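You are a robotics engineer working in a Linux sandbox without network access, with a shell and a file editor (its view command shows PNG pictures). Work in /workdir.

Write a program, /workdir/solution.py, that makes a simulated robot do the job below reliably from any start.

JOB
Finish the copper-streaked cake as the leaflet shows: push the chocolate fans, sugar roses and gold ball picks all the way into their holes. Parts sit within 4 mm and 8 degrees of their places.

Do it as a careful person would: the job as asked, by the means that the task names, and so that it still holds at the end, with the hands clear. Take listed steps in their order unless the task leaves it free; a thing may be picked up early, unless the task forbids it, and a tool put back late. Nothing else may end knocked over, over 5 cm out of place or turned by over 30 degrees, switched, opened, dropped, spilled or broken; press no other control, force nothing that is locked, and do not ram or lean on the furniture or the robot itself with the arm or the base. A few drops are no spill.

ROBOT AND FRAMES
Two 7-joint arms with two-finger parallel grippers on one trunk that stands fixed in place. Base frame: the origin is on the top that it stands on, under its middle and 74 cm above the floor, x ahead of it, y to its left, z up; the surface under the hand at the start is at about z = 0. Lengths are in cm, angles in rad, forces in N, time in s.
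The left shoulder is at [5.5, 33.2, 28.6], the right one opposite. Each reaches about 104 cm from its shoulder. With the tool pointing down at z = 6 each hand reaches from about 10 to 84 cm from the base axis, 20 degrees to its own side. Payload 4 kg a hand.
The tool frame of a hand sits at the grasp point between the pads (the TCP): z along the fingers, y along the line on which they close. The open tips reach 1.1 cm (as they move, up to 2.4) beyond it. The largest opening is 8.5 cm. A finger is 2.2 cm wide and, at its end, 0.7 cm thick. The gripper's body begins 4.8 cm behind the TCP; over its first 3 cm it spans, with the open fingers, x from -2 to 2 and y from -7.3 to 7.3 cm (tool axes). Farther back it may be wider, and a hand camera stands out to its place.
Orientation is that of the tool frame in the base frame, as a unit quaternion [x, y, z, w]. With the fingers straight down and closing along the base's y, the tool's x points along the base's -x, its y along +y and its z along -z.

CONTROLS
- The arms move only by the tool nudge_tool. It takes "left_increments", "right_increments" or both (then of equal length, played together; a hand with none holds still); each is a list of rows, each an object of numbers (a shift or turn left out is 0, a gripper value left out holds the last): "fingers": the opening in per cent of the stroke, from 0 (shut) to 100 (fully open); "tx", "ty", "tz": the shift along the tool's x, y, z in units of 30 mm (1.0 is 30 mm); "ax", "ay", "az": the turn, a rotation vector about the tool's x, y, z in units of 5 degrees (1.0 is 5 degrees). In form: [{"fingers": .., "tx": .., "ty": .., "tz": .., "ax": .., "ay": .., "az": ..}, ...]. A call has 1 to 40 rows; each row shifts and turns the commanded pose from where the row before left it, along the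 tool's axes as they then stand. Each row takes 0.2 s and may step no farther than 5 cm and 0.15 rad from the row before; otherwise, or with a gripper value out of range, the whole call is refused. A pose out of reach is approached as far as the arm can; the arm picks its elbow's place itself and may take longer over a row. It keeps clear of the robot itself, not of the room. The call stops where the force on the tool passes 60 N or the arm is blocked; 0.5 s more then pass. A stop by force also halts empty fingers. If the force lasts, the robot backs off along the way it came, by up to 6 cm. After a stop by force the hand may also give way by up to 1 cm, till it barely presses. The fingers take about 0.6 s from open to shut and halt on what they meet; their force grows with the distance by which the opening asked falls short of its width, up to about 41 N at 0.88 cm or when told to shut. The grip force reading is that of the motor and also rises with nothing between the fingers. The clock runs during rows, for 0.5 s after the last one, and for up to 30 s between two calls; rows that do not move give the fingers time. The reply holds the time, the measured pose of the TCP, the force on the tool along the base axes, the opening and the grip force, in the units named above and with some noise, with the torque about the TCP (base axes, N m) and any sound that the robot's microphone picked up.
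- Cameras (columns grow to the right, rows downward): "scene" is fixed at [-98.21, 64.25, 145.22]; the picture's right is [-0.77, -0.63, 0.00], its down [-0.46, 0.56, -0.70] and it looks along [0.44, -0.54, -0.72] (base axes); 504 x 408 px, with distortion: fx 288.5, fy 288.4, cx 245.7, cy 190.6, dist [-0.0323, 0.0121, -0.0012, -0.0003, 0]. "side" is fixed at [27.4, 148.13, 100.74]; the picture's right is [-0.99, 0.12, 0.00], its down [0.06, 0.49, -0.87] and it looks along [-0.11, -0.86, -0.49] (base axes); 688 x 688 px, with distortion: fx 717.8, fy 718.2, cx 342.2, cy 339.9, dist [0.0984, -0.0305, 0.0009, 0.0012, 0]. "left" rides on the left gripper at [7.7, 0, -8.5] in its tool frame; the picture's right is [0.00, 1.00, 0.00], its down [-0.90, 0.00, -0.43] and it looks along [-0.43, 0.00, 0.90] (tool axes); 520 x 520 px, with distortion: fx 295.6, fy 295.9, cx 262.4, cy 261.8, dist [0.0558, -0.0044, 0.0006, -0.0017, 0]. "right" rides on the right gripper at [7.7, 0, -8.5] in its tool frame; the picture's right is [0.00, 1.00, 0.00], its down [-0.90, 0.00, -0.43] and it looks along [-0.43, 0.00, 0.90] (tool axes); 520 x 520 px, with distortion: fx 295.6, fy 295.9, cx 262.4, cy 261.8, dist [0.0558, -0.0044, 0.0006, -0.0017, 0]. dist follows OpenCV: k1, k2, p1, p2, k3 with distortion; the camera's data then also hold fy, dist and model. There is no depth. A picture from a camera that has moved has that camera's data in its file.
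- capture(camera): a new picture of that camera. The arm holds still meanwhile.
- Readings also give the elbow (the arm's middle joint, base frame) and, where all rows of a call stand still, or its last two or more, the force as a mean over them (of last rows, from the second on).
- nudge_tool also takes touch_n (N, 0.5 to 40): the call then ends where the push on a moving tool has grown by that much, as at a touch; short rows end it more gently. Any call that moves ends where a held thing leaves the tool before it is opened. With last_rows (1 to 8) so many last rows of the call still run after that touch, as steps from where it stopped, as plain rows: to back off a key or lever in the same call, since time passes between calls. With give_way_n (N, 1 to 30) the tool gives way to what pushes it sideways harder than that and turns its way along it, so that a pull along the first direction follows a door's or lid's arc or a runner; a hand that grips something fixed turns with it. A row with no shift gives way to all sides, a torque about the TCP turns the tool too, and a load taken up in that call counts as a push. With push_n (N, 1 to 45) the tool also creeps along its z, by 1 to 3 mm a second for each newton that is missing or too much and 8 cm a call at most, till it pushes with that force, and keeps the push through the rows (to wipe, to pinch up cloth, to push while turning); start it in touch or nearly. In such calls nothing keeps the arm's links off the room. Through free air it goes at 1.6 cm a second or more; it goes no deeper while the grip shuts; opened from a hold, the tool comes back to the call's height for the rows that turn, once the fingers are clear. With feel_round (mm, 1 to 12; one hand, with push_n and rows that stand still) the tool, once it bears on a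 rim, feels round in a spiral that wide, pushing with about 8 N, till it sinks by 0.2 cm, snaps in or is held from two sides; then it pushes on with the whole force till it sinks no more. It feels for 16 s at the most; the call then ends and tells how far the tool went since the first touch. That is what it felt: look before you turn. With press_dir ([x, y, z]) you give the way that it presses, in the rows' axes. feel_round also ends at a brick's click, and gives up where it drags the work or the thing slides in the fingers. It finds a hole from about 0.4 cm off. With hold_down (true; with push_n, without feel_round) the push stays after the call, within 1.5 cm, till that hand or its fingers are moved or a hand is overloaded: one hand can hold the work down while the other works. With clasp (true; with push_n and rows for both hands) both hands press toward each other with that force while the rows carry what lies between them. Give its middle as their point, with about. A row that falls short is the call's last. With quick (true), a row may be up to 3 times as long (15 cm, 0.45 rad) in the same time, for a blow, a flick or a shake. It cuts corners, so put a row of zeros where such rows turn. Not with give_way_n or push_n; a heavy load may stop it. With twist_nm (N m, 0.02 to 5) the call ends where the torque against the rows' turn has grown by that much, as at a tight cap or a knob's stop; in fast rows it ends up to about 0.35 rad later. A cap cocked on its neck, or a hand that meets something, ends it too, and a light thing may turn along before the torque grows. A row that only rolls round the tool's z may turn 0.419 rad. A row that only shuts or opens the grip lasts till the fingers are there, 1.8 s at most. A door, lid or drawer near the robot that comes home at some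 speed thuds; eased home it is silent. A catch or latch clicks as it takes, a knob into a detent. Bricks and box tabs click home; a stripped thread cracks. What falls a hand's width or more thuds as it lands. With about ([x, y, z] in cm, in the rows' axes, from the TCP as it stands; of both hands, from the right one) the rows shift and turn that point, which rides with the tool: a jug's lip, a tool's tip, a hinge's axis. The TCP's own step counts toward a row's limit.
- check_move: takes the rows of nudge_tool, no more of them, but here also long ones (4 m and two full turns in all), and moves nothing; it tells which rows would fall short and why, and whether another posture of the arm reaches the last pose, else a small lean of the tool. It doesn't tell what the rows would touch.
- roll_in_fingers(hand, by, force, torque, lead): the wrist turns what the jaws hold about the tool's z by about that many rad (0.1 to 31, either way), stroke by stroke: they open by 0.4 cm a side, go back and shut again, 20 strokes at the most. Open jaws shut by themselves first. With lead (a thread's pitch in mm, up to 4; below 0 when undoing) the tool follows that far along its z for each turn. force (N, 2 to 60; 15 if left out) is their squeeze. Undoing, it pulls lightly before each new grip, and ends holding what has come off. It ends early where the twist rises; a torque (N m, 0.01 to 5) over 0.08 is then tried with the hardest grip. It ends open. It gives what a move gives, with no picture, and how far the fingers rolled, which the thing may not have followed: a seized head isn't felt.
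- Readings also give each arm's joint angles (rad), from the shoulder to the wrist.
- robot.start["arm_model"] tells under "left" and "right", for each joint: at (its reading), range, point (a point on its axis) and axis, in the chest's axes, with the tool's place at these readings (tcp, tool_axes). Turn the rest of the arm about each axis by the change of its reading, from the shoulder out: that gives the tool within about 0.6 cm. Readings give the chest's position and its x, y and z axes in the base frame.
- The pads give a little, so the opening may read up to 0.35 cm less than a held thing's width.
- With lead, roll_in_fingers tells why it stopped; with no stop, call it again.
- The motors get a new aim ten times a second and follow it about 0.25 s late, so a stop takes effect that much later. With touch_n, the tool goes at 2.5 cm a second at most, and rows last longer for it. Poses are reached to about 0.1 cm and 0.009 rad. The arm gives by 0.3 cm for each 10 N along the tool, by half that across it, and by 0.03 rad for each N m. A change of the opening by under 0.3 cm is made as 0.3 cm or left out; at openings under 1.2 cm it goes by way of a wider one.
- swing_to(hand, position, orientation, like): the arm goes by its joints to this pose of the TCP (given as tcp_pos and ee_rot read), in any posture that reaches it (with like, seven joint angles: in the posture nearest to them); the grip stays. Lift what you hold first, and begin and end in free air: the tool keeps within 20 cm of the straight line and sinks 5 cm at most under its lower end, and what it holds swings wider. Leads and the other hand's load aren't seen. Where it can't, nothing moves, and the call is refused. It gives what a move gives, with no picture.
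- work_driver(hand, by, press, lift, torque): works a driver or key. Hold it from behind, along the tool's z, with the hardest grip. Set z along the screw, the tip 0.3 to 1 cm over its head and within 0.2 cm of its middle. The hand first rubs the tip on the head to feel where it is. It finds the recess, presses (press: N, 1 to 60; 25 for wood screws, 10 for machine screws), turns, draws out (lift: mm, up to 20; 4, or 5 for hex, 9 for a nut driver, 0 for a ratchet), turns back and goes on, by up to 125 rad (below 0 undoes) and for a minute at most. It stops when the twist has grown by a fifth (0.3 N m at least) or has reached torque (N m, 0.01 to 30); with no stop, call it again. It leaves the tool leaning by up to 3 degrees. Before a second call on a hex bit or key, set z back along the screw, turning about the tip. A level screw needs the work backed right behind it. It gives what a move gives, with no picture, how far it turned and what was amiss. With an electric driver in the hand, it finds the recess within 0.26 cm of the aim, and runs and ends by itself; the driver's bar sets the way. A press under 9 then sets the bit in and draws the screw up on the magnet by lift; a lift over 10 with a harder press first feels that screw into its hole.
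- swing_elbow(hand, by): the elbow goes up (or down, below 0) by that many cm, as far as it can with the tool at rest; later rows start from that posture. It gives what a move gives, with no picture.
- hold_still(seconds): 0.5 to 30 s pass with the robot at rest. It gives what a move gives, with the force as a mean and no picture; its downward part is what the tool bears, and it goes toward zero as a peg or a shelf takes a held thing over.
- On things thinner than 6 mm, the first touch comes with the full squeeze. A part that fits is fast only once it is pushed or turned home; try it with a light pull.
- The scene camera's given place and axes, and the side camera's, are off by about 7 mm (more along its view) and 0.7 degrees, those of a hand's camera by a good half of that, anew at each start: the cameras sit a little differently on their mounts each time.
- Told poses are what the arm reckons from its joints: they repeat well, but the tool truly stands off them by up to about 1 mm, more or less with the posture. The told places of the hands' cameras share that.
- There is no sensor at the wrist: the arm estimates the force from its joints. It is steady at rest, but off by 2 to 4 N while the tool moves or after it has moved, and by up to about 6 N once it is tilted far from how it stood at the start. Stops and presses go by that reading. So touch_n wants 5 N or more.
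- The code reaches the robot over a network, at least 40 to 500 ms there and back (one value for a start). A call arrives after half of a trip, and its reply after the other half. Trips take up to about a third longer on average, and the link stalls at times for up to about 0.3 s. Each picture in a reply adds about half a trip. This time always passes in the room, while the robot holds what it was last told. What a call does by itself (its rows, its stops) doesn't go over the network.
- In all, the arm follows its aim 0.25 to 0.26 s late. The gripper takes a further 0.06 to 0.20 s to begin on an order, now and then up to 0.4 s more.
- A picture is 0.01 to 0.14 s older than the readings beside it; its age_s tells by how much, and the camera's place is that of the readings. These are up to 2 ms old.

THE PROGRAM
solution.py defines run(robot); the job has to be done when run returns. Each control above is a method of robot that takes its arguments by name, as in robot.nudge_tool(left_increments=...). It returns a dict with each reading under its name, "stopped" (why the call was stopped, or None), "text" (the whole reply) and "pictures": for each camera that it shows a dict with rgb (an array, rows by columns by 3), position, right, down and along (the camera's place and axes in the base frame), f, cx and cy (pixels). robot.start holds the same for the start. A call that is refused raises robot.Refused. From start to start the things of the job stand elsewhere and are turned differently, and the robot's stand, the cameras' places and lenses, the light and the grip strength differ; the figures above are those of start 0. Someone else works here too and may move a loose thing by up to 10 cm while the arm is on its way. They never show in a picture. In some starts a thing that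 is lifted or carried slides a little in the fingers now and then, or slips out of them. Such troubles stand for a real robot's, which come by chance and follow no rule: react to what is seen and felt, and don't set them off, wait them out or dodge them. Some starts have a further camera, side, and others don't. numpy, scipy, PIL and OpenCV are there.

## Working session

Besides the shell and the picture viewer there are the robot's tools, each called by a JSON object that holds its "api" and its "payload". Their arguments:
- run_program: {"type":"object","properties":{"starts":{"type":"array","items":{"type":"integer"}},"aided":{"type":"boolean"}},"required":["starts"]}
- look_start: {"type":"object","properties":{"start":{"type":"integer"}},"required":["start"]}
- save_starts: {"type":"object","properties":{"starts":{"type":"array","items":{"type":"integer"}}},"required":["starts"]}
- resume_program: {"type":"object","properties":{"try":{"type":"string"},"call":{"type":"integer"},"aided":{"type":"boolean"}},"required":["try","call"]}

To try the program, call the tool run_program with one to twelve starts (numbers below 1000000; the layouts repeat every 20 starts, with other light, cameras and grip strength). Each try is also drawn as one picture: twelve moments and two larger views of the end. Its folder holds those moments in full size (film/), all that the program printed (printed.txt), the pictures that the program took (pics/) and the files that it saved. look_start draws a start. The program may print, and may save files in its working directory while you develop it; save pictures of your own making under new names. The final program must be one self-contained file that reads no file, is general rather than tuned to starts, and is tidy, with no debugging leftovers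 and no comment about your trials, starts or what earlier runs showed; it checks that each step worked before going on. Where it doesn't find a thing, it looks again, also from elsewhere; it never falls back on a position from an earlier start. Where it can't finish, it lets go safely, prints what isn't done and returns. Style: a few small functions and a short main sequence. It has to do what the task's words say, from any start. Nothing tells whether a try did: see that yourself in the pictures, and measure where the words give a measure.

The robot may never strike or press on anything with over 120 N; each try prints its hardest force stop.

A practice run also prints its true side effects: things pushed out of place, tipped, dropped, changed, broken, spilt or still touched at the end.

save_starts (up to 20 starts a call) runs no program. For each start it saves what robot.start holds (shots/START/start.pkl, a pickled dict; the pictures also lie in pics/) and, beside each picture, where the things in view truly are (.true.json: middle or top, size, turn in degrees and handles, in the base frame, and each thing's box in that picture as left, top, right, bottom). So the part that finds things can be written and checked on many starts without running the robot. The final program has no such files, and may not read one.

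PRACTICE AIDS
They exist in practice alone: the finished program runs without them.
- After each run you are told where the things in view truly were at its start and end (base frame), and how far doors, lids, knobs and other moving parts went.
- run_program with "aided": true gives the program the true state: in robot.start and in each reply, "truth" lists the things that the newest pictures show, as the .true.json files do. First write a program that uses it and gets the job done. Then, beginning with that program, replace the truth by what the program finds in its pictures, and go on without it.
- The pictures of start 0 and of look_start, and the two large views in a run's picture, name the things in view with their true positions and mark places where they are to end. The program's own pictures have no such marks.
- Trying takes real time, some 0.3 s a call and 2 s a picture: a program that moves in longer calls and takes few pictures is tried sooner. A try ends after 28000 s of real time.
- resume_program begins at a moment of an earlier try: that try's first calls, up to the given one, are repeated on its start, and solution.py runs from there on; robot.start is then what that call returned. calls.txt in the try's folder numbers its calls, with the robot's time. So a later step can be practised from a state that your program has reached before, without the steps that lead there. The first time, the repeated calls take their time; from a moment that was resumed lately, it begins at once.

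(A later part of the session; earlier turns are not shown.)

{"api": "run_program", "payload": {"starts": [0], "aided": true}}

```text
start 0: the program ran to its end; ended at 909 s after 488 calls; force stops 0; side effects: none; picture: runs/011_start0/film.png
truly, at the start (base frame, cm): copper-streaked cake middle [29.2, 30.0, 10.4], turned -90.0 degrees; copper chocolate fan middle [24.1, 7.0, 5.3], turned -90.0 degrees; copper chocolate fan middle [24.1, -2.0, 5.3], turned -90.0 degrees; large gold ball pick middle [23.9, 65.1, 4.3], turned -90.0 degrees; large gold ball pick middle [24.0, 58.1, 4.3], turned -90.0 degrees; white sugar rose middle [18.4, 9.5, 3.9], turned -90.0 degrees; pink sugar rose middle [18.6, 2.6, 3.9], turned -90.0 degrees; pink sugar rose middle [18.6, -4.4, 3.9], turned -90.0 degrees; small gold ball pick middle [23.9, 51.0, 3.7], turned -90.0 degrees; small gold ball pick middle [18.5, 49.1, 3.7], turned -90.0 degrees; small gold ball pick middle [18.5, 54.9, 3.7], turned -90.0 degrees; small gold ball pick middle [18.5, 60.7, 3.7], turned -90.0 degrees; small gold ball pick middle [18.5, 66.5, 3.7], turned -90.0 degrees; cake topper leaflet middle [60.0, -5.4, 13.3], turned -89.0 degrees; low turntable platter middle [29.2, 30.0, 3.7], turned to -0.0 degrees (shut 0.0, open 360.0); cake topper board middle [31.7, 30.0, 1.7], turned -90.0 degrees
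truly, at the end (base frame, cm): copper-streaked cake middle [29.2, 30.0, 10.4], turned -89.0 degrees; copper chocolate fan middle [35.0, 26.8, 17.8], turned 63.0 degrees; copper chocolate fan middle [34.9, 33.4, 17.8], turned -61.0 degrees; large gold ball pick middle [30.3, 36.8, 16.8], turned -87.0 degrees; large gold ball pick middle [30.5, 27.8, 16.8], turned -88.0 degrees; white sugar rose middle [30.1, 32.3, 16.4], turned -83.0 degrees; pink sugar rose middle [29.9, 23.1, 16.4], turned -86.0 degrees; pink sugar rose middle [25.3, 35.8, 16.4], turned -81.0 degrees; small gold ball pick middle [21.7, 32.5, 16.2], turned -87.0 degrees; small gold ball pick middle [20.2, 25.8, 12.2], turned -64.0 degrees; small gold ball pick middle [19.9, 33.5, 9.8], turned -109.0 degrees; small gold ball pick middle [25.3, 24.5, 16.2], turned -87.0 degrees; small gold ball pick middle [25.3, 30.7, 16.2], turned -87.0 degrees; cake topper leaflet middle [60.0, -5.4, 13.3], turned -89.0 degrees; low turntable platter middle [29.2, 30.0, 3.7], turned to 1.1 degrees (shut 0.0, open 360.0); cake topper board middle [31.7, 30.0, 1.7], turned -90.0 degrees
truly, parts that move: low turntable platter turns from 0 (shut) to 360 (open) degrees: -0 at the start, -77.5 to 1.1 on the way, 1.1 at the end
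.46] tilt [0.3 0. ] N 37.0 hole [0.02 0.02 0.  ] yaw -0.8 0.0/1.4N 0.1/0.2N 0.0/1.4N 0.0/1.6N off 0.09 [34.9, 26.6, 17.8] 1 
#2 t268 | tip [-0.02  0.1  -0.41] tilt [-1.6  0.1] N 5.7 hole [ 0.02 -0.01 -0.  ] yaw -0.9 3.7/1.2N large ball pick: the part has slid in the fingers
| tip [-0.03  0.08 -0.65] tilt [-1.7 -0.1] N 5.9 hole [-0.  0. -0.] yaw -1.0 0.0/0.6N 0.1/2.5N 0.1/2.0N 0.4/1.2N off 0.15 [30.6, 36.7, 16.8] 2 
#3 t333 | tip [-0.12  0.32 -0.03] tilt [-4.3 -0.9] N 7.8 hole [0.03 0.01 0.  ] yaw -1.6 4.0/1.2N large ball pick: the part has slid in the fingers
| tip [-0.13  0.2  -0.18] tilt [-2.5 -1. ] N 7.3 hole [0.   0.02 0.  ] yaw -1.6 0.0/1.6N 0.4/1.5N 0.1/2.0N 0.3/1.7N off 0.11 [30.4, 27.7, 16.8] 2 
#4 t396 stock [('sm', 23.9, 50.9), ('sm', 18.5, 49.0), ('sm', 18.5, 60.7), ('sm', 18.5, 66.5), ('pi', 18.8, 2.5), ('sm', 18.4, 54.8), ('pi', 18.7, -4.5), ('wh', 18.6, 9.3)]
| tip [-0.03  0.05  0.07] tilt [-1.6  1. ] N 12.0 hole [-0.01 -0.02  0.  ] yaw -1.4 0.2/0.7N 0.1/0.1N 0.0/1.4N 0.1/1.5N off 0.09 [30.4, 32.2, 16.4] 2 
#5 t453 | tip [-0.19  0.04  0.02] tilt [-0.7 -0.9] N 12.0 hole [-0.02  0.   -0.  ] yaw -4.1 1.0/0.3N 1.2/0.8N 1.2/0.7N pink rose: the stem meets resistance
| tip [-0.47  0.22 -0.16] tilt [-2.9 -6.1] N 10.4 hole [-0.02  0.01  0.  ] yaw -2.0 0.1/2.0N 0.1/1.3N 0.1/0.6N 0.1/2.2N off 0.07 [25.6, 36.0, 16.4] 0 
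#6 t527 | tip [-0.36 -0.18 -0.  ] tilt [ 1.8 -2.7] N 13.2 hole [-0.    0.03 -0.  ] yaw -2.5 0.1/2.0N 0.1/2.1N 0.0/1.0N 0.0/3.8N off 0.28 [29.6, 23.1, 16.4] 2 
#7 t572 | tip [-0.06  0.04 -0.11] tilt [-0.8 -1.3] N 6.8 hole [-0.02  0.01  0.  ] yaw -1.9 0.1/1.6N 0.1/0.2N 0.0/1.3N 0.4/3.1N off 0.03 [25.4, 30.9, 16.2] 0 
#8 t622 | tip [-0.06  0.34 -0.06] tilt [-5.   1.2] N 8.1 hole [-0.01  0.01 -0.  ] yaw -2.0 0.3/1.7N 0.2/2.0N 0.0/2.0N 1.0/2.6N off 0.06 [25.0, 24.7, 16.2] 2 
#9 t670 | tip [0.16 0.01 0.01] tilt [-0.1  3.1] N 8.2 hole [-0.02  0.01  0.  ] yaw -2.0 0.3/1.8N 0.5/1.1N 0.4/1.3N 1.1/5.0N off 0.08 [21.9, 32.9, 16.2] 0 
cake [29.22 29.97 16.54] -2.0
cake [29.22 29.97 16.54] -77.0
#10 t739 | tip [ 0.1   0.31 -0.01] tilt [-4.9  0.1] N 8.0 hole [ 0.04  0.23 -0.11] yaw -77.2 0.0/1.4N 0.4/3.5N 0.5/4.3N 0.7/6.1N off 0.28 [30.8, 39.8, 9.8] 92 PUSH off 0.26 [30.8, 39.8, 9.8] 92 
#11 t812 | tip [-0.14  0.06 -0.22] tilt [-1.4 -1. ] N 7.9 hole [-0.14  0.2  -0.1 ] yaw -77.6 0.1/1.9N 0.3/1.7N 0.8/2.9N 0.4/3.1N off 0.24 [23.3, 38.0, 12.2] 92 PUSH off 0.24 [23.3, 37.9, 12.2] 92 
cake [29.22 29.97 16.54] -78.0
cake [29.22 29.97 16.54] 1.0
not done: []
```

```bash
cd /workdir; head -14 runs/011_start0/printed.txt | cut -c1-330
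```

```text
cake [29.57 29.91 16.5 ] -0.3
cal [ 0.02  0.21  0.8   0.02 -0.08 -0.19] [29.22 29.97 16.54] -0.1 [0.98 1.   1.03]
station [-0.2   0.13  0.03]
stock [('la', 24.0, 65.2), ('la', 24.1, 58.1), ('sm', 23.9, 50.9), ('sm', 18.5, 49.0), ('pi', 18.7, 2.5), ('sm', 18.4, 54.9), ('sm', 18.5, 66.5), ('sm', 18.5, 60.7), ('pi', 18.7, -4.5), ('ch', 24.0, -2.1), ('ch', 24.0, 7.0), ('wh', 19.0, 8.9)]
#0 t63 | tip [ 0.06 -0.03  0.08] tilt [ 0.4 -0.2] N 37.6 hole [ 0.02 -0.02  0.  ] yaw -0.1 0.0/0.1N 0.1/1.0N 0.2/0.9N 0.2/0.2N off 0.00 [35.1, 33.2, 17.8] 0 
#1 t115 | tip [ 0.1  -0.05  0.09] tilt [0.7 0.1] N 36.7 chocolate fan: the hole is not in sight
cake [29.22 29.97 16.54] -0.8
chocolate fan: the stem is not seen at the station
chocolate fan: the stem is not seen at the station
chocolate fan: the stem is not seen at the station
chocolate fan: the stem is not seen at the station
chocolate fan: the stem is not seen at the station
chocolate fan: the stem does not go in
chocolate fan: the chocolate fan is not where it was
```

View /workdir/runs/011_start0/film.png

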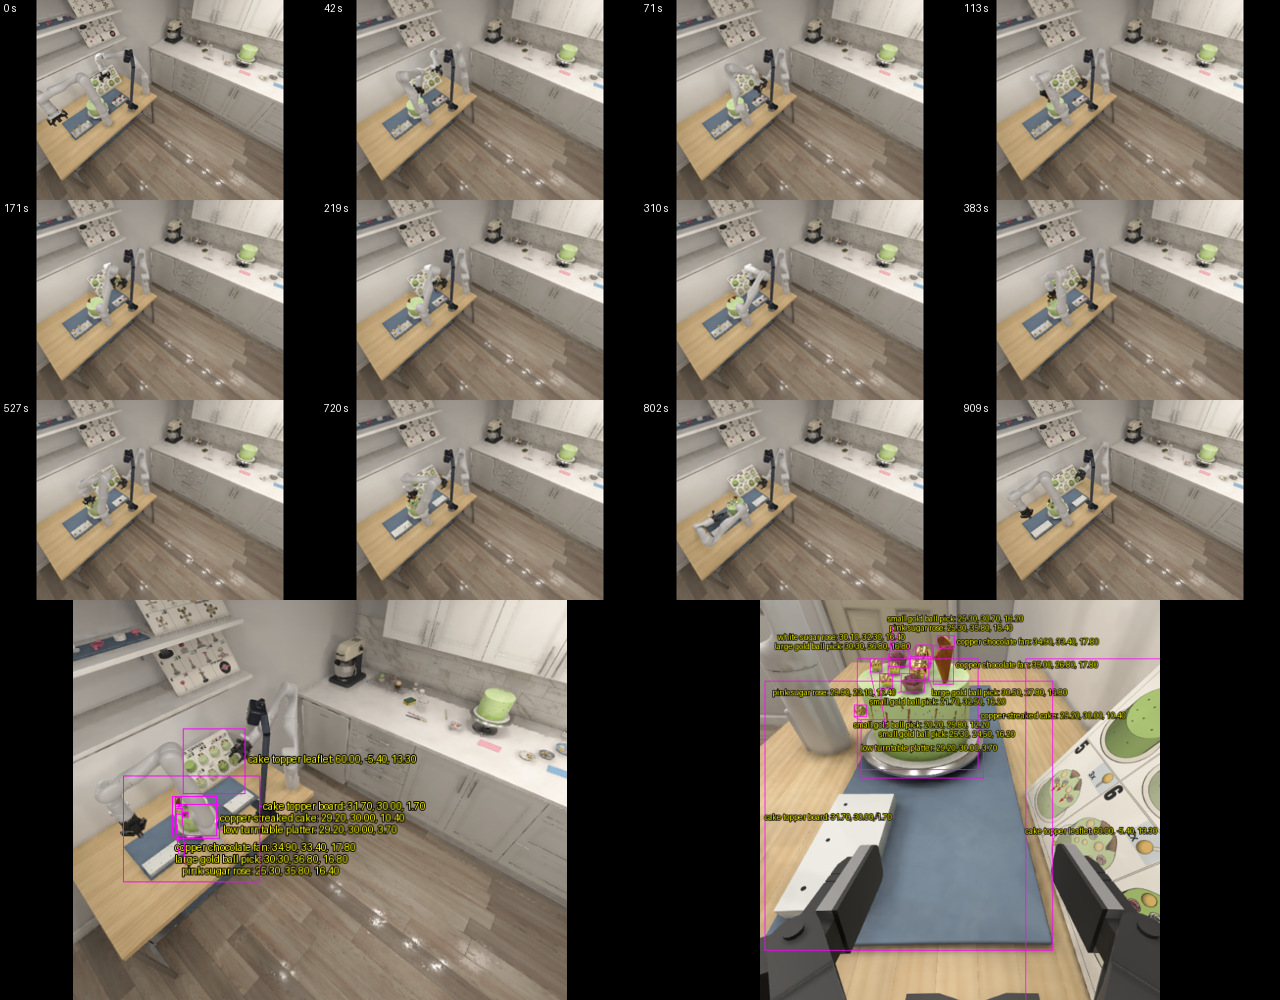

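```bash
cd /workdir && wc -l src/*.py dev/debug.py && cat src/a_head.py src/b_vision.py
```

```text
  125 src/a_head.py
  196 src/b_vision.py
   92 src/c_arm.py
  427 src/d_job.py
   54 dev/debug.py
  894 total
"""Decorate the cake as its leaflet shows.

The left hand does the work and finds things with its own camera. The right hand's camera
measures how each part's stem lies in the fingers. Lengths are in cm, angles in degrees.
"""
from collections import namedtuple

import cv2
import numpy as np
from scipy import ndimage
from scipy.optimize import least_squares
from scipy.spatial.transform import Rotation

X, Y, Z = np.eye(3)

# ---------------------------------------------------------------- the job, as on the leaflet

# width: across the fingers; ask: the opening that holds it without harm; length: from the
# gripped point to the stem's end; inset: of that point behind the fingertips; stem: half of
# the stem's end along the tool's x and y.
Kind = namedtuple("Kind", "name colour width ask length inset stem")
FAN = Kind("chocolate fan", "copper", 0.4, 0.0, 6.4, 1.1, (0.75, 0.2))
LARGE = Kind("large ball pick", "gold", 3.2, 2.75, 4.3, 0.7, (0.25, 0.25))
SMALL = Kind("small ball pick", "gold", 2.0, 1.58, 3.7, 0.55, (0.25, 0.25))
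PINK = Kind("pink rose", "pink", 3.3, 2.8, 4.0, 0.7, (0.25, 0.25))
WHITE = Kind("white rose", "white", 3.3, 2.8, 4.0, 0.7, (0.25, 0.25))

# hole: from the middle of the cake's top, with the fans toward x; yaw: of the hand, such that
# the fingers pass between the parts set before (None for the holes in the cake's side).
Site = namedtuple("Site", "kind hole yaw")
LEAFLET = [
    Site(FAN, (5.8, 3.3, 0), -242),
    Site(FAN, (5.8, -3.3, 0), -298),
    Site(LARGE, (1.2, 6.8, 0), -195),
    Site(LARGE, (1.2, -2.3, 0), -195),
    Site(WHITE, (1.0, 2.3, 0), -127),
    Site(PINK, (-3.8, 5.8, 0), -187),
    Site(PINK, (0.6, -6.9, 0), -127),
    Site(SMALL, (-3.8, 0.8, 0), -125),
    Site(SMALL, (-4.0, -5.4, 0), -190),
    Site(SMALL, (-7.4, 2.6, 0), -168),
    Site(SMALL, (-9.27, 3.75, -6.6), None),
    Site(SMALL, (-9.14, -4.07, -4.2), None),
]
TOP_SITES = [site for site in LEAFLET if site.yaw is not None]
SIDE_SITES = [site for site in LEAFLET if site.yaw is None]

CAKE_RADIUS = 10.0
CAKE_HEIGHT = 16.5  # of its top over the table: a first guess, then measured
HOLE_DEPTH = 2.6
FAN_CORNER = 0.6  # height of a fan's corners over its gripped point
RIM_RADIUS, RIM_DROP = 13.3, 12.4  # the turntable's rim, from the middle of the cake's top
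RACK_FLOOR = 1.35  # height of the stems' ends in the racks

# ---------------------------------------------------------------- the robot

FINGERTIP = 2.4  # beyond the TCP, at small openings
FINGER_HALF_WIDTH = 1.1
STROKE = 8.5
LENS = np.array([7.68, 0.0, -8.45])  # a hand camera's place in its tool frame
TRAVEL_HEIGHT = 29.5  # clears the decorated cake below and the shelf above
STATION = np.array([38.0, -5.0, 8.0])  # where the left hand shows a stem's end to the right


class Trouble(Exception):
    """A step did not work out."""


class Slipped(Trouble):
    """The part has left the fingers."""


class Missing(Trouble):
    """Something is not where it was expected."""


# ---------------------------------------------------------------- geometry

def unit(vector):
    return vector / np.linalg.norm(vector)


def wrap(angle):
    return (angle + 180) % 360 - 180


def azimuth(vector):
    return np.degrees(np.arctan2(vector[1], vector[0]))


def spin(vector):
    """The rotation matrix of a rotation vector given in degrees."""
    return Rotation.from_rotvec(vector, degrees=True).as_matrix()


def turn_between(start, end):
    """The shortest rotation vector that takes one direction to another."""
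    axis = np.cross(start, end)
    sine = np.linalg.norm(axis)
    return axis * np.degrees(np.arctan2(sine, start @ end)) / max(sine, 1e-9)


def facing(yaw, pitch=0.0, roll=0.0):
    """Tool axes with the fingers down; pitch leans the wrist toward the camera's side."""
    lean = Rotation.from_euler("ZYX", [yaw, -pitch, roll], degrees=True)
    return lean.as_matrix() @ np.diag([-1.0, 1.0, -1.0])


def plane_axes(normal):
    """Two unit vectors across a normal, as rows; x and y for a level plane."""
    return spin(turn_between(Z, normal)).T[:2]


def nearest_point(rays):
    """The point nearest to rays given as (origin, direction)."""
    across = [np.eye(3) - np.outer(way, way) for _, way in rays]
    return np.linalg.solve(sum(across), sum(a @ origin for a, (origin, _) in zip(across, rays)))


def viewpoint(target, axes, distance, off_axis=11.0):
    """The pose from which a hand's camera has the target in sight, clear of the fingers."""
    sight = axes @ spin(-off_axis * Y) @ Z
    return target - distance * sight - axes @ LENS, axes


# ---------------------------------------------------------------- pictures

class View:
    """A hand camera's picture. The mount (shift, turn) corrects the camera's told pose."""

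    def __init__(self, picture, mount=np.zeros(6), gains=1.0):
        self.picture = picture
        self.gains = gains
        told = np.array([picture["right"], picture["down"], picture["along"]]).T
        self.origin = picture["position"] + told @ mount[:3]
        self.axes = told @ spin(mount[3:])

    def project(self, points):
        picture = self.picture
        local = (points - self.origin) @ self.axes
        x, y = (local[..., i] / np.maximum(local[..., 2], 1e-3) for i in (0, 1))
        k1, k2, p1, p2, k3 = picture.get("dist", np.zeros(5))
        r2 = np.minimum(x * x + y * y, 3.0)
        bulge = 1 + r2 * (k1 + r2 * (k2 + r2 * k3))
        near_x, near_y = np.clip(x, -2, 2), np.clip(y, -2, 2)
        u = x * bulge + 2 * p1 * near_x * near_y + p2 * (r2 + 2 * near_x ** 2)
        v = y * bulge + 2 * p2 * near_x * near_y + p1 * (r2 + 2 * near_y ** 2)
        return np.stack([picture["f"] * u + picture["cx"],
                         picture.get("fy", picture["f"]) * v + picture["cy"]], axis=-1)

    def ray(self, point):
        return self.origin, unit(point - self.origin)

    def patch(self, centre, axes, span, step):
        """The picture laid onto a square of a plane: its colours and its points."""
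        ticks = np.arange(-round(span / step), round(span / step) + 1) * step
        points = centre + ticks[None, :, None] * axes[0] + ticks[:, None, None] * axes[1]
        pixels = np.clip(self.project(points), -9, 9999).astype(np.float32)
        colours = cv2.remap(self.picture["rgb"].astype(np.float32), pixels, None, cv2.INTER_LINEAR)
        return colours * np.float32(self.gains), points


def white_balance(pictures):
    """Gains that give the blue board its own hue, whatever the light."""
    pixels = np.concatenate([p["rgb"].reshape(-1, 3) for p in pictures]).astype(float)
    board = pixels[(pixels[:, 2] > 1.08 * pixels[:, 0]) & (pixels[:, 1] > 50)]
    if len(board) < 2000:
        return np.ones(3)
    seen = np.median(board, axis=0)
    return np.array([0.87, 1.0, 1.145]) * seen[1] / seen


def has_colour(colours, name):
    red, green, blue = np.moveaxis(cv2.GaussianBlur(colours, (0, 0), 1.0) + 1, -1, 0)
    red, blue = red / green, blue / green
    return (green > 12) & {
        "cake": (red + blue < 1.81) & (red < 1.02),
        "gold": (blue < 0.66) & (red > 1.04) & (red < 1.55),
        "copper": (blue < 0.8) & (red > 1.45),
        "pink": (blue > 0.9) & (red > 1.35),
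        "white": (abs(red - blue) < 0.15) & (abs(red + blue - 2) < 0.15),
    }[name]


def blobs(mask):
    labels, _ = ndimage.label(mask)
    sizes = np.bincount(labels.ravel())
    return [labels == label for label in range(1, len(sizes)) if sizes[label] > 20]


def find_disc(view, centre, span):
    """The largest patch of icing on a level plane, as (area, middle)."""
    step = 0.2
    colours, points = view.patch(centre, plane_axes(Z), span, step)
    icing = max(blobs(has_colour(colours, "cake")), key=np.sum, default=None)
    if icing is None:
        return 0.0, centre
    hull = np.zeros(icing.shape, np.uint8)
    cv2.fillConvexPoly(hull, cv2.convexHull(np.argwhere(icing)[:, ::-1].astype(np.int32)), 1)
    return hull.sum() * step ** 2, points[hull > 0].mean(axis=0)


def find_holes(view, centre, normal, span):
    """The middles of the black holes that lie open on a plane of the cake."""
    step = 0.05
    colours, points = view.patch(centre, plane_axes(normal), span + 0.6, step)
    light = colours[..., :2].max(axis=-1)
    around = cv2.morphologyEx(cv2.GaussianBlur(light, (0, 0), 1.5), cv2.MORPH_CLOSE, np.ones((21, 21)))
    shade = light / np.maximum(around, 20)
    icing = has_colour(colours, "cake")
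    found = []
    for blob in blobs(shade < 0.5):
        if not 0.11 < blob.sum() * step ** 2 < 0.9 or shade[blob].min() > 0.33:
            continue
        distance = ndimage.distance_transform_edt(~blob) * step
        rim, surround = (distance > 0.12) & (distance < 0.2), (distance > 0.35) & (distance < 0.5)
        if np.mean(shade[rim] > 0.65) > 0.95 and icing[surround].mean() > 0.6:
            weight = np.clip(0.75 - shade, 0, 0.5) * (distance < 0.12)
            found.append(np.tensordot(weight, points) / weight.sum())
    return found


def roundness(colours, radius):
    """For each pixel, how well the edges about it follow a circle of that radius (in pixels)."""
    smooth = cv2.GaussianBlur(np.log(colours + 20), (0, 0), 0.06 * radius + 0.5)
    down, across = np.gradient(smooth, axis=(0, 1))
    slope = (across + 1j * down) * radius
    edges = (slope ** 2).sum(axis=-1) / ((abs(slope) ** 2).sum(axis=-1) + 0.5)
    ticks = np.arange(-int(1.4 * radius), int(1.4 * radius) + 1)
    offset = ticks[None, :] + 1j * ticks[:, None]
    ring = np.exp(-((abs(offset) / radius - 1) / 0.1) ** 2)
    ring = ring * np.exp(2j * np.angle(offset)) / ring.sum()
    return sum(cv2.filter2D(part(edges), -1, part(ring)) for part in (np.real, np.imag))


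def find_heads(view, kind, centre, normal, span):
    """Round heads of a kind, as (score, point on the plane), the clearest first."""
    step = max(0.05, span / 200)
    radius = (1.5 if kind in (PINK, WHITE) else kind.width / 2) / step
    colours, points = view.patch(centre, plane_axes(normal), span + kind.width, step)
    colour = has_colour(colours, kind.colour).astype(np.float32)
    if kind is WHITE:  # its petals shade each other, so it is darker than the rack
        light = cv2.GaussianBlur(colours[..., 1], (0, 0), 0.15 / step)
        colour *= light < 0.82 * ndimage.maximum_filter(light, int(3.5 * radius))
    inside = cv2.blur(colour, (int(1.4 * radius) | 1,) * 2)
    score = roundness(colours, radius) * np.clip(inside / (0.45 if kind.colour == "gold" else 0.8), 0, 1)
    if kind is SMALL:
        score *= cv2.blur(colour, (int(3.6 * radius) | 1,) * 2) < 0.36
    peaks = (score == ndimage.maximum_filter(score, int(3 * radius))) & (score > 0.33)
    peaks &= np.linalg.norm(points - centre, axis=-1) < span
    found = []
    for row, column in np.argwhere(peaks):
        near = np.s_[row - 3:row + 4, column - 3:column + 4]
        weight = np.maximum(score[near] - 0.93 * score[row, column], 0)
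        found.append((score[row, column], np.tensordot(weight, points[near]) / weight.sum()))
    return sorted(found, key=lambda head: -head[0])


def find_fans(view, centre, span):
    """Upright fans seen from above, as (point on the level plane, azimuth of their top edge)."""
    step = max(0.06, span / 200)
    colours, points = view.patch(centre, plane_axes(Z), span + 4, step)
    copper = has_colour(colours, "copper")
    found = []
    for blob in blobs(ndimage.binary_dilation(copper, iterations=int(0.3 / step))):
        cloud = points[blob & copper]
        if len(cloud) * step ** 2 < 0.8:
            continue
        axes = np.linalg.eigh(np.cov(cloud.T))[1][:, ::-1]
        low, high = np.percentile(cloud @ axes, [1, 99], axis=0)
        middle = axes @ (low + high) / 2
        if 4.2 < high[0] - low[0] < 7.5 and np.linalg.norm(middle - centre) < span:
            found.append((middle, azimuth(axes[:, 0])))
    return found


def find_stem(view, guess, half_width):
    """An upright stem against the blue board: its end and a point higher on its middle line."""
    step = 0.025
    across = unit(np.cross(guess - view.origin, Z))
    colours, points = view.patch(guess + 0.7 * Z, np.array([across, Z]), 2.4, step)
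    warmth = cv2.GaussianBlur(colours[..., 0] - colours[..., 2], (0, 0), 1.5)
    board = np.median(warmth[:25])
    solid = warmth > board + 0.13 * np.median(colours[:25, :, 1])
    shapes = [blob for blob in blobs(solid) if blob.sum() * step ** 2 > 0.4]
    if not shapes:
        return None
    shape = min(shapes, key=lambda blob: np.argwhere(blob)[0, 0])
    first = np.argwhere(shape)[0, 0]
    rows = [row for row in range(first + 22, min(first + 85, len(shape)))
            if abs(shape[row].sum() * step / 2 - half_width) < 0.1 + 0.15 * half_width]
    if first < 25 or len(rows) < 20:
        return None
    level = np.median(warmth[rows][shape[rows]])
    cover = np.clip(((warmth - board) / (level - board) - 0.3) / 0.4, 0, 1)
    cover *= ndimage.binary_dilation(shape, iterations=4)
    middles = cover[rows] @ np.arange(len(cover)) / cover[rows].sum(axis=1)
    line = np.polyfit(rows, middles, 1)
    end = np.argmax(cover.max(axis=1) > 0.5) - 0.5
    return [points[0, 0] + step * (np.polyval(line, row) * across + row * Z) for row in (end, end + 60)]


def cross_edges(view):
    smooth = cv2.GaussianBlur(np.log(view.picture["rgb"].astype(np.float32) + 20), (0, 0), 1.0)
    edges = np.sqrt(np.minimum(np.linalg.norm(np.gradient(smooth, axis=0), axis=-1), 0.15))
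    return edges - cv2.blur(edges, (1, 11))


def slide(before, after, strip):
    """By how many pixels a held part, lying in that strip of the picture, has moved."""
    (left, top), (right, bottom) = strip
    reach = 20
    match = cv2.matchTemplate(cross_edges(after)[top - reach:bottom + reach, left:right],
                              cross_edges(before)[top:bottom, left:right], cv2.TM_CCOEFF_NORMED)[:, 0]
    best = np.argmax(match[1:-1]) + 1
    low, peak, high = match[best - 1:best + 2]
    if peak < 0.15 or peak <= max(low, high):
        return reach
    return abs(best - reach + (low - high) / (2 * (low - 2 * peak + high)))
```

```bash
cd /workdir && cat src/c_arm.py src/d_job.py
```

```text
# ---------------------------------------------------------------- arms

class Arm:
    """Moves one hand through poses, each a position and a matrix of tool axes."""

    def __init__(self, robot, hand):
        self.robot, self.hand, self.reply = robot, hand, robot.start
        self.shoulder = np.add(robot.start["chest position"], robot.start["arm_model"][hand]["point"][1])
        self.mount, self.gains = np.zeros(6), 1.0
        self.holding = None

    @property
    def position(self):
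        return np.array(self.reply[self.hand + "_tcp_pos"])

    @property
    def axes(self):
        return Rotation.from_quat(self.reply[self.hand + "_ee_rot"]).as_matrix()

    @property
    def force(self):
        return np.array(self.reply[self.hand + "_wrist_force"])

    def view(self, picture):
        return View(picture, self.mount, self.gains)

    def look(self):
        return self.view(self.robot.capture(camera=self.hand)["pictures"][self.hand])

    def wrist(self, position, axes):
        """The wrist's place, from the shoulder."""
        return position - 31 * axes[:, 2] - self.shoulder

    def chart(self, position, axes):
        """Position, lean and yaw; the yaw is counted so as not to cross the last joint's stop."""
        lean = turn_between(-Z, axes[:, 2])
        stop = azimuth(self.wrist(position, axes))
        yaw = azimuth(-spin(-lean) @ axes[:, 0])
        return np.r_[position, lean, stop - (stop - yaw) % 360]

    def rows(self, poses, step):
        rows, position, axes = [], self.position, self.axes
        for pose in poses:
            start, end = self.chart(position, axes), self.chart(*pose)
            change = end - start
            turn = np.linalg.norm(change[3:6]) + abs(change[6])
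            count = int(max(np.linalg.norm(change[:3]) / step, turn / 7.5)) + 1
            for point in np.linspace(start, end, count + 1)[1:]:
                next_axes = spin(point[3:6]) @ facing(point[6])
                shift = axes.T @ (point[:3] - position) / 3
                twist = Rotation.from_matrix(axes.T @ next_axes).as_rotvec(degrees=True) / 5
                rows.append(dict(zip(("tx", "ty", "tz", "ax", "ay", "az"), map(float, [*shift, *twist]))))
                position, axes = point[:3], next_axes
        return rows

    def play(self, rows, **options):
        try:
            self.reply = self.robot.nudge_tool(**{self.hand + "_increments": rows}, **options)
        except self.robot.Refused as refusal:
            raise Trouble(f"a move was refused: {refusal}")
        if self.holding and self.reply[self.hand + "_width"] < self.holding.ask + 0.13:
            self.holding = None
            raise Slipped("the part is not in the fingers")

    def move(self, *poses, step=4.0):
        """Goes through the poses and makes sure of having reached the last."""
        rows = self.rows(poses, step)
        for first in range(0, len(rows), 40):
            self.play(rows[first:first + 40])
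            if self.reply["stopped"]:
                self.play([{}] * 4)
                raise Trouble(self.reply["stopped"] or "the move was stopped")
        position, axes = poses[-1]
        if np.linalg.norm(self.position - position) > 1.0 or np.abs(self.axes - axes).max() > 0.08:
            raise Trouble("a pose is out of reach")

    def travel(self, position, axes):
        """Straight up, across over everything, and straight down to the pose."""
        height = max(TRAVEL_HEIGHT, position[2])
        self.move((np.r_[self.position[:2], height], self.axes),
                  (np.r_[position[:2], height], axes), (position, axes))

    def open(self, width):
        self.holding = None
        self.play([{"fingers": 100 * width / STROKE}, {}, {}])

    def grasp(self, kind):
        self.open(kind.ask)
        self.holding = kind
        self.play([{}])


# ---------------------------------------------------------------- the cake

class Cake:
    """Where the middle of the cake's top is, how the cake is turned, and what it carries."""

    def __init__(self, centre):
        self.centre, self.yaw, self.filled = centre, 0.0, []

    def mouth(self, site):
        return self.centre + spin(self.yaw * Z) @ site.hole

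    def normal(self, site):
        return Z if site in TOP_SITES else unit((self.mouth(site) - self.centre) * [1, 1, 0])

    def head(self, site):
        return self.mouth(site) + (site.kind.length - HOLE_DEPTH) * self.normal(site)

    def match(self, view, within):
        """The open holes of the top that a view shows, as (site, point)."""
        pairs = []
        for hole in find_holes(view, self.centre, Z, 9.0):
            site = min(TOP_SITES, key=lambda site: np.linalg.norm(self.mouth(site) - hole))
            if np.linalg.norm(self.mouth(site) - hole) < within and site not in self.filled:
                pairs.append((site, hole))
        return pairs

    def follow(self, pairs):
        """The turntable runs freely, so the yaw is taken anew from the holes in sight."""
        self.yaw += azimuth(sum((np.array([np.dot(was, now), np.cross(was, now)[2]]) for was, now in (
            (self.mouth(site) - self.centre, hole - self.centre) for site, hole in pairs)), 0.01 * X[:2]))


def locate_cake(left, cake):
    """Looks down on the cake for its middle, and for the yaw at which its sites fit what is seen."""
    for _ in range(4):
        left.travel(*viewpoint(cake.centre, facing(-180, -10), 24))
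        view = left.look()
        area, middle = find_disc(view, cake.centre, 22)
        if area < 100:
            raise Trouble("the cake is not in sight")
        shift = np.linalg.norm(middle - cake.centre)
        if shift > 0.5:
            cake.centre = middle
        if shift < 1.5:
            break
    marks = cv2.GaussianBlur(np.float32(~has_colour(view.picture["rgb"] * np.float32(view.gains), "cake")), (0, 0), 4)

    def fit(yaw):
        cake.yaw = yaw
        points = [cake.head(site) if site in cake.filled else cake.mouth(site) for site in TOP_SITES]
        return np.sqrt(ndimage.map_coordinates(marks, view.project(np.array(points)).T[::-1], order=1)).sum()

    yaws = np.arange(-180.0, 180.0)
    fits = ndimage.gaussian_filter1d([fit(yaw) for yaw in yaws], 3, mode="wrap")
    cake.yaw = yaws[np.argmax(fits)]
    cake.follow(cake.match(view, 1.0))


def calibrate(left, cake):
    """Views the holes from all round, and solves for the camera's mount and the cake's pose."""
    sightings = []

    def misfit(guess):
        left.mount, cake.centre, cake.yaw = guess[:6], guess[6:9], guess[9]
        gaps = [left.view(picture).project(np.array([cake.mouth(site) for site in sites])) - pixels
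                for picture, sites, pixels in sightings]
        return np.r_[np.concatenate(gaps).ravel(), 0.4 * left.mount]

    for lean in [(-180, 0, 0), (-90, 0, 0), (-90, 25, 0), (-180, 0, 25), (-180, 30, 0),
                 (-180, 0, -25), (-270, 25, 0), (-270, 0, 0)]:
        left.move(viewpoint(cake.centre, facing(*lean), 20))
        view = left.look()
        pairs = cake.match(view, 1.7)
        if len(pairs) >= 4:
            sites, holes = zip(*pairs)
            sightings.append((view.picture, sites, view.project(np.array(holes))))
            best = least_squares(misfit, np.r_[left.mount, cake.centre, cake.yaw], loss="soft_l1").x
            error = np.abs(misfit(best)).mean()
    if len(sightings) < 5 or error > 1.0:
        raise Trouble("the cake's holes do not match the leaflet")


def turn_cake(left, cake, yaw):
    """Presses the shut fingertips on the turntable's rim and leads it round."""
    def on_rim(angle, lift):
        axes = facing(angle - 180, 20)
        corner = cake.centre + spin(angle * Z) @ [RIM_RADIUS, 0, lift - RIM_DROP]
        return corner - axes @ [FINGER_HALF_WIDTH, 0, FINGERTIP], axes

    for _ in range(5):
        locate_cake(left, cake)
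        stroke = np.clip(wrap(yaw - cake.yaw), -85, 85)
        if abs(stroke) < 8:
            return
        angles = np.linspace(43 - stroke / 2, 43 + stroke / 2, int(abs(stroke) / 5) + 2)
        left.open(0)
        left.travel(*on_rim(angles[0], 1.2))
        left.play(left.rows([on_rim(angles[0], -0.5)], 0.2), touch_n=7)
        left.play(left.rows([on_rim(angle, 0) for angle in angles[1:]], 4.0), push_n=10)
        left.move(on_rim(angles[-1], 3))
    raise Trouble("the turntable does not follow")


# ---------------------------------------------------------------- the parts

Part = namedtuple("Part", "kind point heading")
# tip, way: the stem's end and direction in the tool frame; view, strip: how the left camera
# saw the part while they were measured.
Hold = namedtuple("Hold", "tip way view strip")


def scan(left, reach):
    """Pictures of the table along a line in front of the left arm."""
    pictures = []
    for y in (60, 30, 0):
        left.travel(np.array([reach, y, TRAVEL_HEIGHT]), facing(-180))
        pictures.append(left.look().picture)
    return pictures


def rack_height(cake, kind):
    """The height of a part's gripped point while it stands in its rack."""
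    return cake.centre[2] - CAKE_HEIGHT + RACK_FLOOR + kind.length


def find_kind(view, kind, centre, normal, span):
    """Parts of a kind about a point, as (score, Part) at that point's height."""
    if kind is FAN:
        return [(0.6, Part(kind, point - FAN_CORNER * Z, heading))
                for point, heading in find_fans(view, centre + FAN_CORNER * Z, span)]
    return [(score, Part(kind, view.origin + (point - view.origin) * (centre - view.origin)[2] / (point - view.origin)[2], None))
            for score, point in find_heads(view, kind, centre, normal, span)]


def take_stock(left, cake, pictures):
    """The parts that stand in the racks."""
    seen, stock = [], []
    for view in map(left.view, pictures):
        for kind in (FAN, LARGE, SMALL, PINK, WHITE):
            below = np.r_[view.origin[:2] - [3, 0], rack_height(cake, kind)]
            seen += find_kind(view, kind, below, Z, 20)
    for score, part in sorted(seen, key=lambda item: -item[0]):
        others = [cake.centre[:2]] + [other.point[:2] for other in stock]
        gaps = np.linalg.norm(others - part.point[:2], axis=1)
        if score > 0.4 and gaps[0] > RIM_RADIUS + 2 and (gaps[1:] > 2.5).all():
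            stock.append(part)
    return stock


def grasp_axes(left, cake, site, part):
    away = azimuth(part.point - left.shoulder)
    if site in SIDE_SITES or np.linalg.norm(left.wrist(part.point + Z, facing(0))) < 25.5:
        return facing(away - 180, 15)
    if part.kind is FAN:
        return facing(part.heading + 180 * round((site.yaw + cake.yaw - part.heading) / 180))
    return facing(site.yaw + cake.yaw)


def grip_point(kind):
    return (FINGERTIP - kind.inset) * Z


def pick(left, cake, site, part):
    """Takes a part out of its rack. Returns its stem's direction in the tool frame."""
    kind = part.kind

    def over(lift):
        axes = grasp_axes(left, cake, site, part)
        return part.point + lift * Z - axes @ grip_point(kind), axes

    left.open(kind.width + 1.4)
    left.travel(*over(4.5))
    for _ in range(3):
        view = left.look()
        found = find_kind(view, kind, part.point, unit(view.origin - part.point), 2.0)
        if not found:
            raise Missing(f"the {kind.name} is not where it was")
        shift = np.linalg.norm(found[0][1].point - part.point)
        part = found[0][1]
        if shift < 0.6:
            break
        left.move(over(4.5))
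    left.move(over(1.5))
    left.move(over(0), step=1.0)
    left.grasp(kind)
    way = -left.axes[2]
    left.move(over(3.0), step=0.5)
    return way


# ---------------------------------------------------------------- measuring a held part

def show(left, point, way, yaw):
    """The pose that has a point of the tool frame at the station, with that way upright."""
    axes = facing(yaw) @ spin(turn_between(way, Z))
    return STATION - axes @ point, axes


def set_up_station(left, right):
    """Points the right camera at the station and sets it true on the left fingertips."""
    position, axes = viewpoint(STATION, facing(-90, -70), 15, off_axis=15)
    right.travel(position + 12 * Z, axes)
    right.move((position, axes))
    left.open(0)
    left.travel(*show(left, FINGERTIP * Z, Z, -180))
    view = right.look()
    stem = find_stem(view, STATION, FINGER_HALF_WIDTH)
    if stem is None:
        raise Trouble("the right camera does not see the left fingertips")
    edge = left.position + left.axes @ [0, 0.58 * np.sign(left.axes[:, 1] @ (view.origin - STATION)), FINGERTIP]
    origin, sight = view.ray(stem[0])
    right.mount[:3] = view.axes.T @ (edge - origin - sight * (sight @ (edge - origin)))


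def inspect(left, right, way):
    """Shows the held part to the right camera from two sides, to find its stem in the tool frame."""
    kind = left.holding
    guess = grip_point(kind) + kind.length * way
    planes = []
    for yaw, half_width, go in ((-90, kind.stem[1], left.travel), (-180, kind.stem[0], lambda *pose: left.move(pose))):
        go(*show(left, guess, way, yaw))
        own = left.look() if yaw == -180 else None
        view = right.look()
        stem = find_stem(view, STATION, half_width)
        if stem is None:
            raise Trouble("the stem is not seen at the station")
        eye, end, upper = ((point - left.position) @ left.axes for point in (view.origin, *stem))
        planes.append((eye, unit(np.cross(end - eye, upper - eye))))
    (first_eye, first_normal), (_, normal) = planes
    tip = eye + (end - eye) * (first_normal @ (first_eye - eye)) / (first_normal @ (end - eye))
    along = unit(np.cross(first_normal, normal))
    along *= np.sign(along @ way)
    head = tip - kind.length * along
    radius = 1.6 if kind is FAN else kind.width / 2
    top, middle = own.project(left.position + np.array([tip, head]) @ left.axes.T)
    size = radius * own.picture["f"] / np.linalg.norm(head - LENS)
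    half = 4 if kind is FAN else 0.7 * size
    strip = np.round([[middle[0] - half, top[1] - 4], [middle[0] + half + 1, middle[1] + size + 4]]).astype(int)
    return Hold(tip, along, own, strip)


# ---------------------------------------------------------------- setting a part

def setting_axes(cake, site, way):
    """The hand's axes that put a stem, lying that way in the tool frame, along the site's hole."""
    normal = cake.normal(site)
    if site in TOP_SITES:
        axes = facing(site.yaw + cake.yaw)
    else:  # rolled, to keep the last joint off its stop
        axes = spin(35 * normal) @ facing(azimuth(normal), -75)
    return spin(turn_between(axes @ way, -normal)) @ axes


def side_waypoints(cake, site, pose):
    """From an upright hand over the table down to one beside a pose at the cake's side."""
    normal = cake.normal(site)
    above = np.r_[(cake.mouth(site) + 11 * normal)[:2], TRAVEL_HEIGHT]
    return (above, facing(-180)), (pose[0] + 3 * normal + 5 * np.cross(Z, normal) + 2 * Z, pose[1])


def sight_hole(view, mouth, normal, within):
    holes = [hole for hole in find_holes(view, mouth, normal, within) if np.linalg.norm(hole - mouth) < within]
    if not holes:
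        raise Missing("the hole is not in sight")
    return min(holes, key=lambda hole: np.linalg.norm(hole - mouth))


def approach(left, cake, site, hold):
    """Brings the stem before its hole. Returns the hole's mouth as seen from there, and the view."""
    def hover():
        axes = setting_axes(cake, site, hold.way)
        return cake.mouth(site) + (3.4 if site.kind is FAN else 2.4) * cake.normal(site) - axes @ hold.tip, axes

    if site in TOP_SITES:
        left.travel(*hover())
        view = left.look()
        cake.follow(cake.match(view, 1.2))
        return sight_hole(view, cake.mouth(site), Z, 0.5), view
    above, beside = side_waypoints(cake, site, hover())
    left.travel(*above)
    left.move(beside)
    view = left.look()
    mouth = sight_hole(view, cake.mouth(site), cake.normal(site), 1.8)
    first = view.ray(mouth)
    cake.follow([(site, mouth)])
    left.move(hover())
    view = left.look()
    mouth = nearest_point([first, view.ray(sight_hole(view, cake.mouth(site), cake.normal(site), 0.6))])
    cake.follow([(site, mouth)])
    return mouth, view


def withdraw(left, cake, site):
    """Backs off along the hole's axis, and from the cake's side on up to an upright hand."""
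    normal = cake.normal(site)
    height = (left.position + FINGERTIP * left.axes[:, 2] - cake.mouth(site)) @ normal
    pose = left.position + max(5.5 - height, 0) * normal, left.axes
    left.move(pose, step=1.0)
    if site in SIDE_SITES:
        left.move(*side_waypoints(cake, site, pose)[::-1])


def insert(left, cake, site, hold):
    """Leads the stem into its hole in stages, watching the part in the fingers and the force."""
    mouth, view = approach(left, cake, site, hold)
    normal, axes = cake.normal(site), setting_axes(cake, site, hold.way)
    if slide(hold.view, view, hold.strip) > 1.3:
        raise Trouble("the part has slid in the fingers")
    corners = np.array([[-FINGER_HALF_WIDTH, 0, FINGERTIP], [FINGER_HALF_WIDTH, 0, FINGERTIP]])
    deepest = min(HOLE_DEPTH + 0.1, ((hold.tip - corners) @ hold.way).min() - 0.1)
    free = None
    for depth, allowed in ((-1.0, None), (-0.3, 1.3), (0.6, 2.5), (1.3, None), (2.0, None), (deepest, 6.0)):
        left.move((mouth - depth * normal - axes @ hold.tip, axes), step=0.35)
        if depth < 0:
            free = left.force @ normal
        elif depth < deepest and left.force @ normal - free > 4.5:
            raise Trouble("the stem meets resistance")
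        if allowed and slide(hold.view, left.look(), hold.strip) > allowed:
            raise Trouble("the part has slid in the fingers")
    left.open(site.kind.width + 0.45)
    left.move((left.position + 4 * normal, axes), step=1.0)


def misplacement(left, cake, site):
    """How far the part at a site is seen off its place."""
    view, place = left.look(), cake.head(site)
    origin, sight = view.ray(place)
    found = find_kind(view, site.kind, place, -sight, 1.5)
    return np.linalg.norm(np.cross(found[0][1].point - origin, sight)) if found else np.inf


def push_home(left, cake, site):
    """Pushes a part that stands proud in with the shut fingertips."""
    normal = cake.normal(site)
    axes = setting_axes(cake, site, Z)
    crown = cake.head(site) + site.kind.width / 2 * normal
    left.move((crown + 2.5 * normal - FINGERTIP * axes[:, 2], axes))
    left.open(0)
    for gap, step in ((-0.05, 0.3), (3.0, 1.0)):
        left.move((crown + gap * normal - FINGERTIP * axes[:, 2], axes), step=step)
    left.open(site.kind.width + 0.45)


def set_part(left, right, cake, site, way):
    """Measures the held part and sets it, measuring anew whenever it has moved in the fingers."""
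    for attempt in range(6):
        try:
            hold = inspect(left, right, way)
            try:
                insert(left, cake, site, hold)
                off = misplacement(left, cake, site)
                if site in SIDE_SITES and 0.2 < off < 1.5:
                    push_home(left, cake, site)
                    off = misplacement(left, cake, site)
                return off < 0.6
            finally:
                withdraw(left, cake, site)
        except Trouble as trouble:
            print(f"{site.kind.name}: {trouble}")
            if not left.holding:
                raise
            if isinstance(trouble, Missing):
                locate_cake(left, cake)
    raise Trouble("the stem does not go in")


def lay_down(left):
    """Lets go of a held part just over the board."""
    position, axes = show(left, grip_point(left.holding) + left.holding.length * Z, Z, -180)
    left.travel(position - (STATION[2] - RACK_FLOOR - 0.5) * Z, axes)
    left.open(STROKE / 2)


def fill(left, right, cake, site, stock):
    for attempt in range(5):
        try:
            if not any(part.kind is site.kind for part in stock):
                stock[:] = take_stock(left, cake, scan(left, 20 + 8 * (attempt % 3)))
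            parts = [part for part in stock if part.kind is site.kind]
            if not parts:
                continue
            part = max(parts, key=lambda part: np.linalg.norm(part.point - left.shoulder))
            if set_part(left, right, cake, site, pick(left, cake, site, part)):
                stock[:] = [other for other in stock if other is not part]
                cake.filled.append(site)
                return
        except Trouble as trouble:
            print(f"{site.kind.name}: {trouble}")
            if left.holding:
                lay_down(left)
            if isinstance(trouble, Missing):
                stock.clear()


def prepare(left, right):
    """Finds the cake and the parts, and sets both cameras true."""
    right.travel(np.array([36.0, -16.0, TRAVEL_HEIGHT]), facing(-90))
    for reach in (20, 32, 44):
        pictures = scan(left, reach)
        left.gains = white_balance(pictures)
        views = [left.view(picture) for picture in pictures]
        _, centre = max((find_disc(view, np.r_[view.origin[:2], CAKE_HEIGHT], 30) for view in views),
                        key=lambda disc: disc[0])
        cake = Cake(centre)
        try:
            locate_cake(left, cake)
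            calibrate(left, cake)
            set_up_station(left, right)
            return cake, take_stock(left, cake, pictures)
        except Trouble as trouble:
            print(trouble)
    raise Trouble("the cake is not found")


def run(robot):
    left, right = Arm(robot, "left"), Arm(robot, "right")
    cake, stock = prepare(left, right)
    first_yaw = cake.yaw
    for site in TOP_SITES:
        fill(left, right, cake, site, stock)
    turn_cake(left, cake, 104 - 181)
    for site in SIDE_SITES:
        fill(left, right, cake, site, stock)
    turn_cake(left, cake, first_yaw)
    right.move((right.position + 15 * Z, right.axes))
    left.travel(np.array([20.0, 60.0, TRAVEL_HEIGHT]), facing(-180))
    print("not done:", [site for site in LEAFLET if site not in cake.filled])
```

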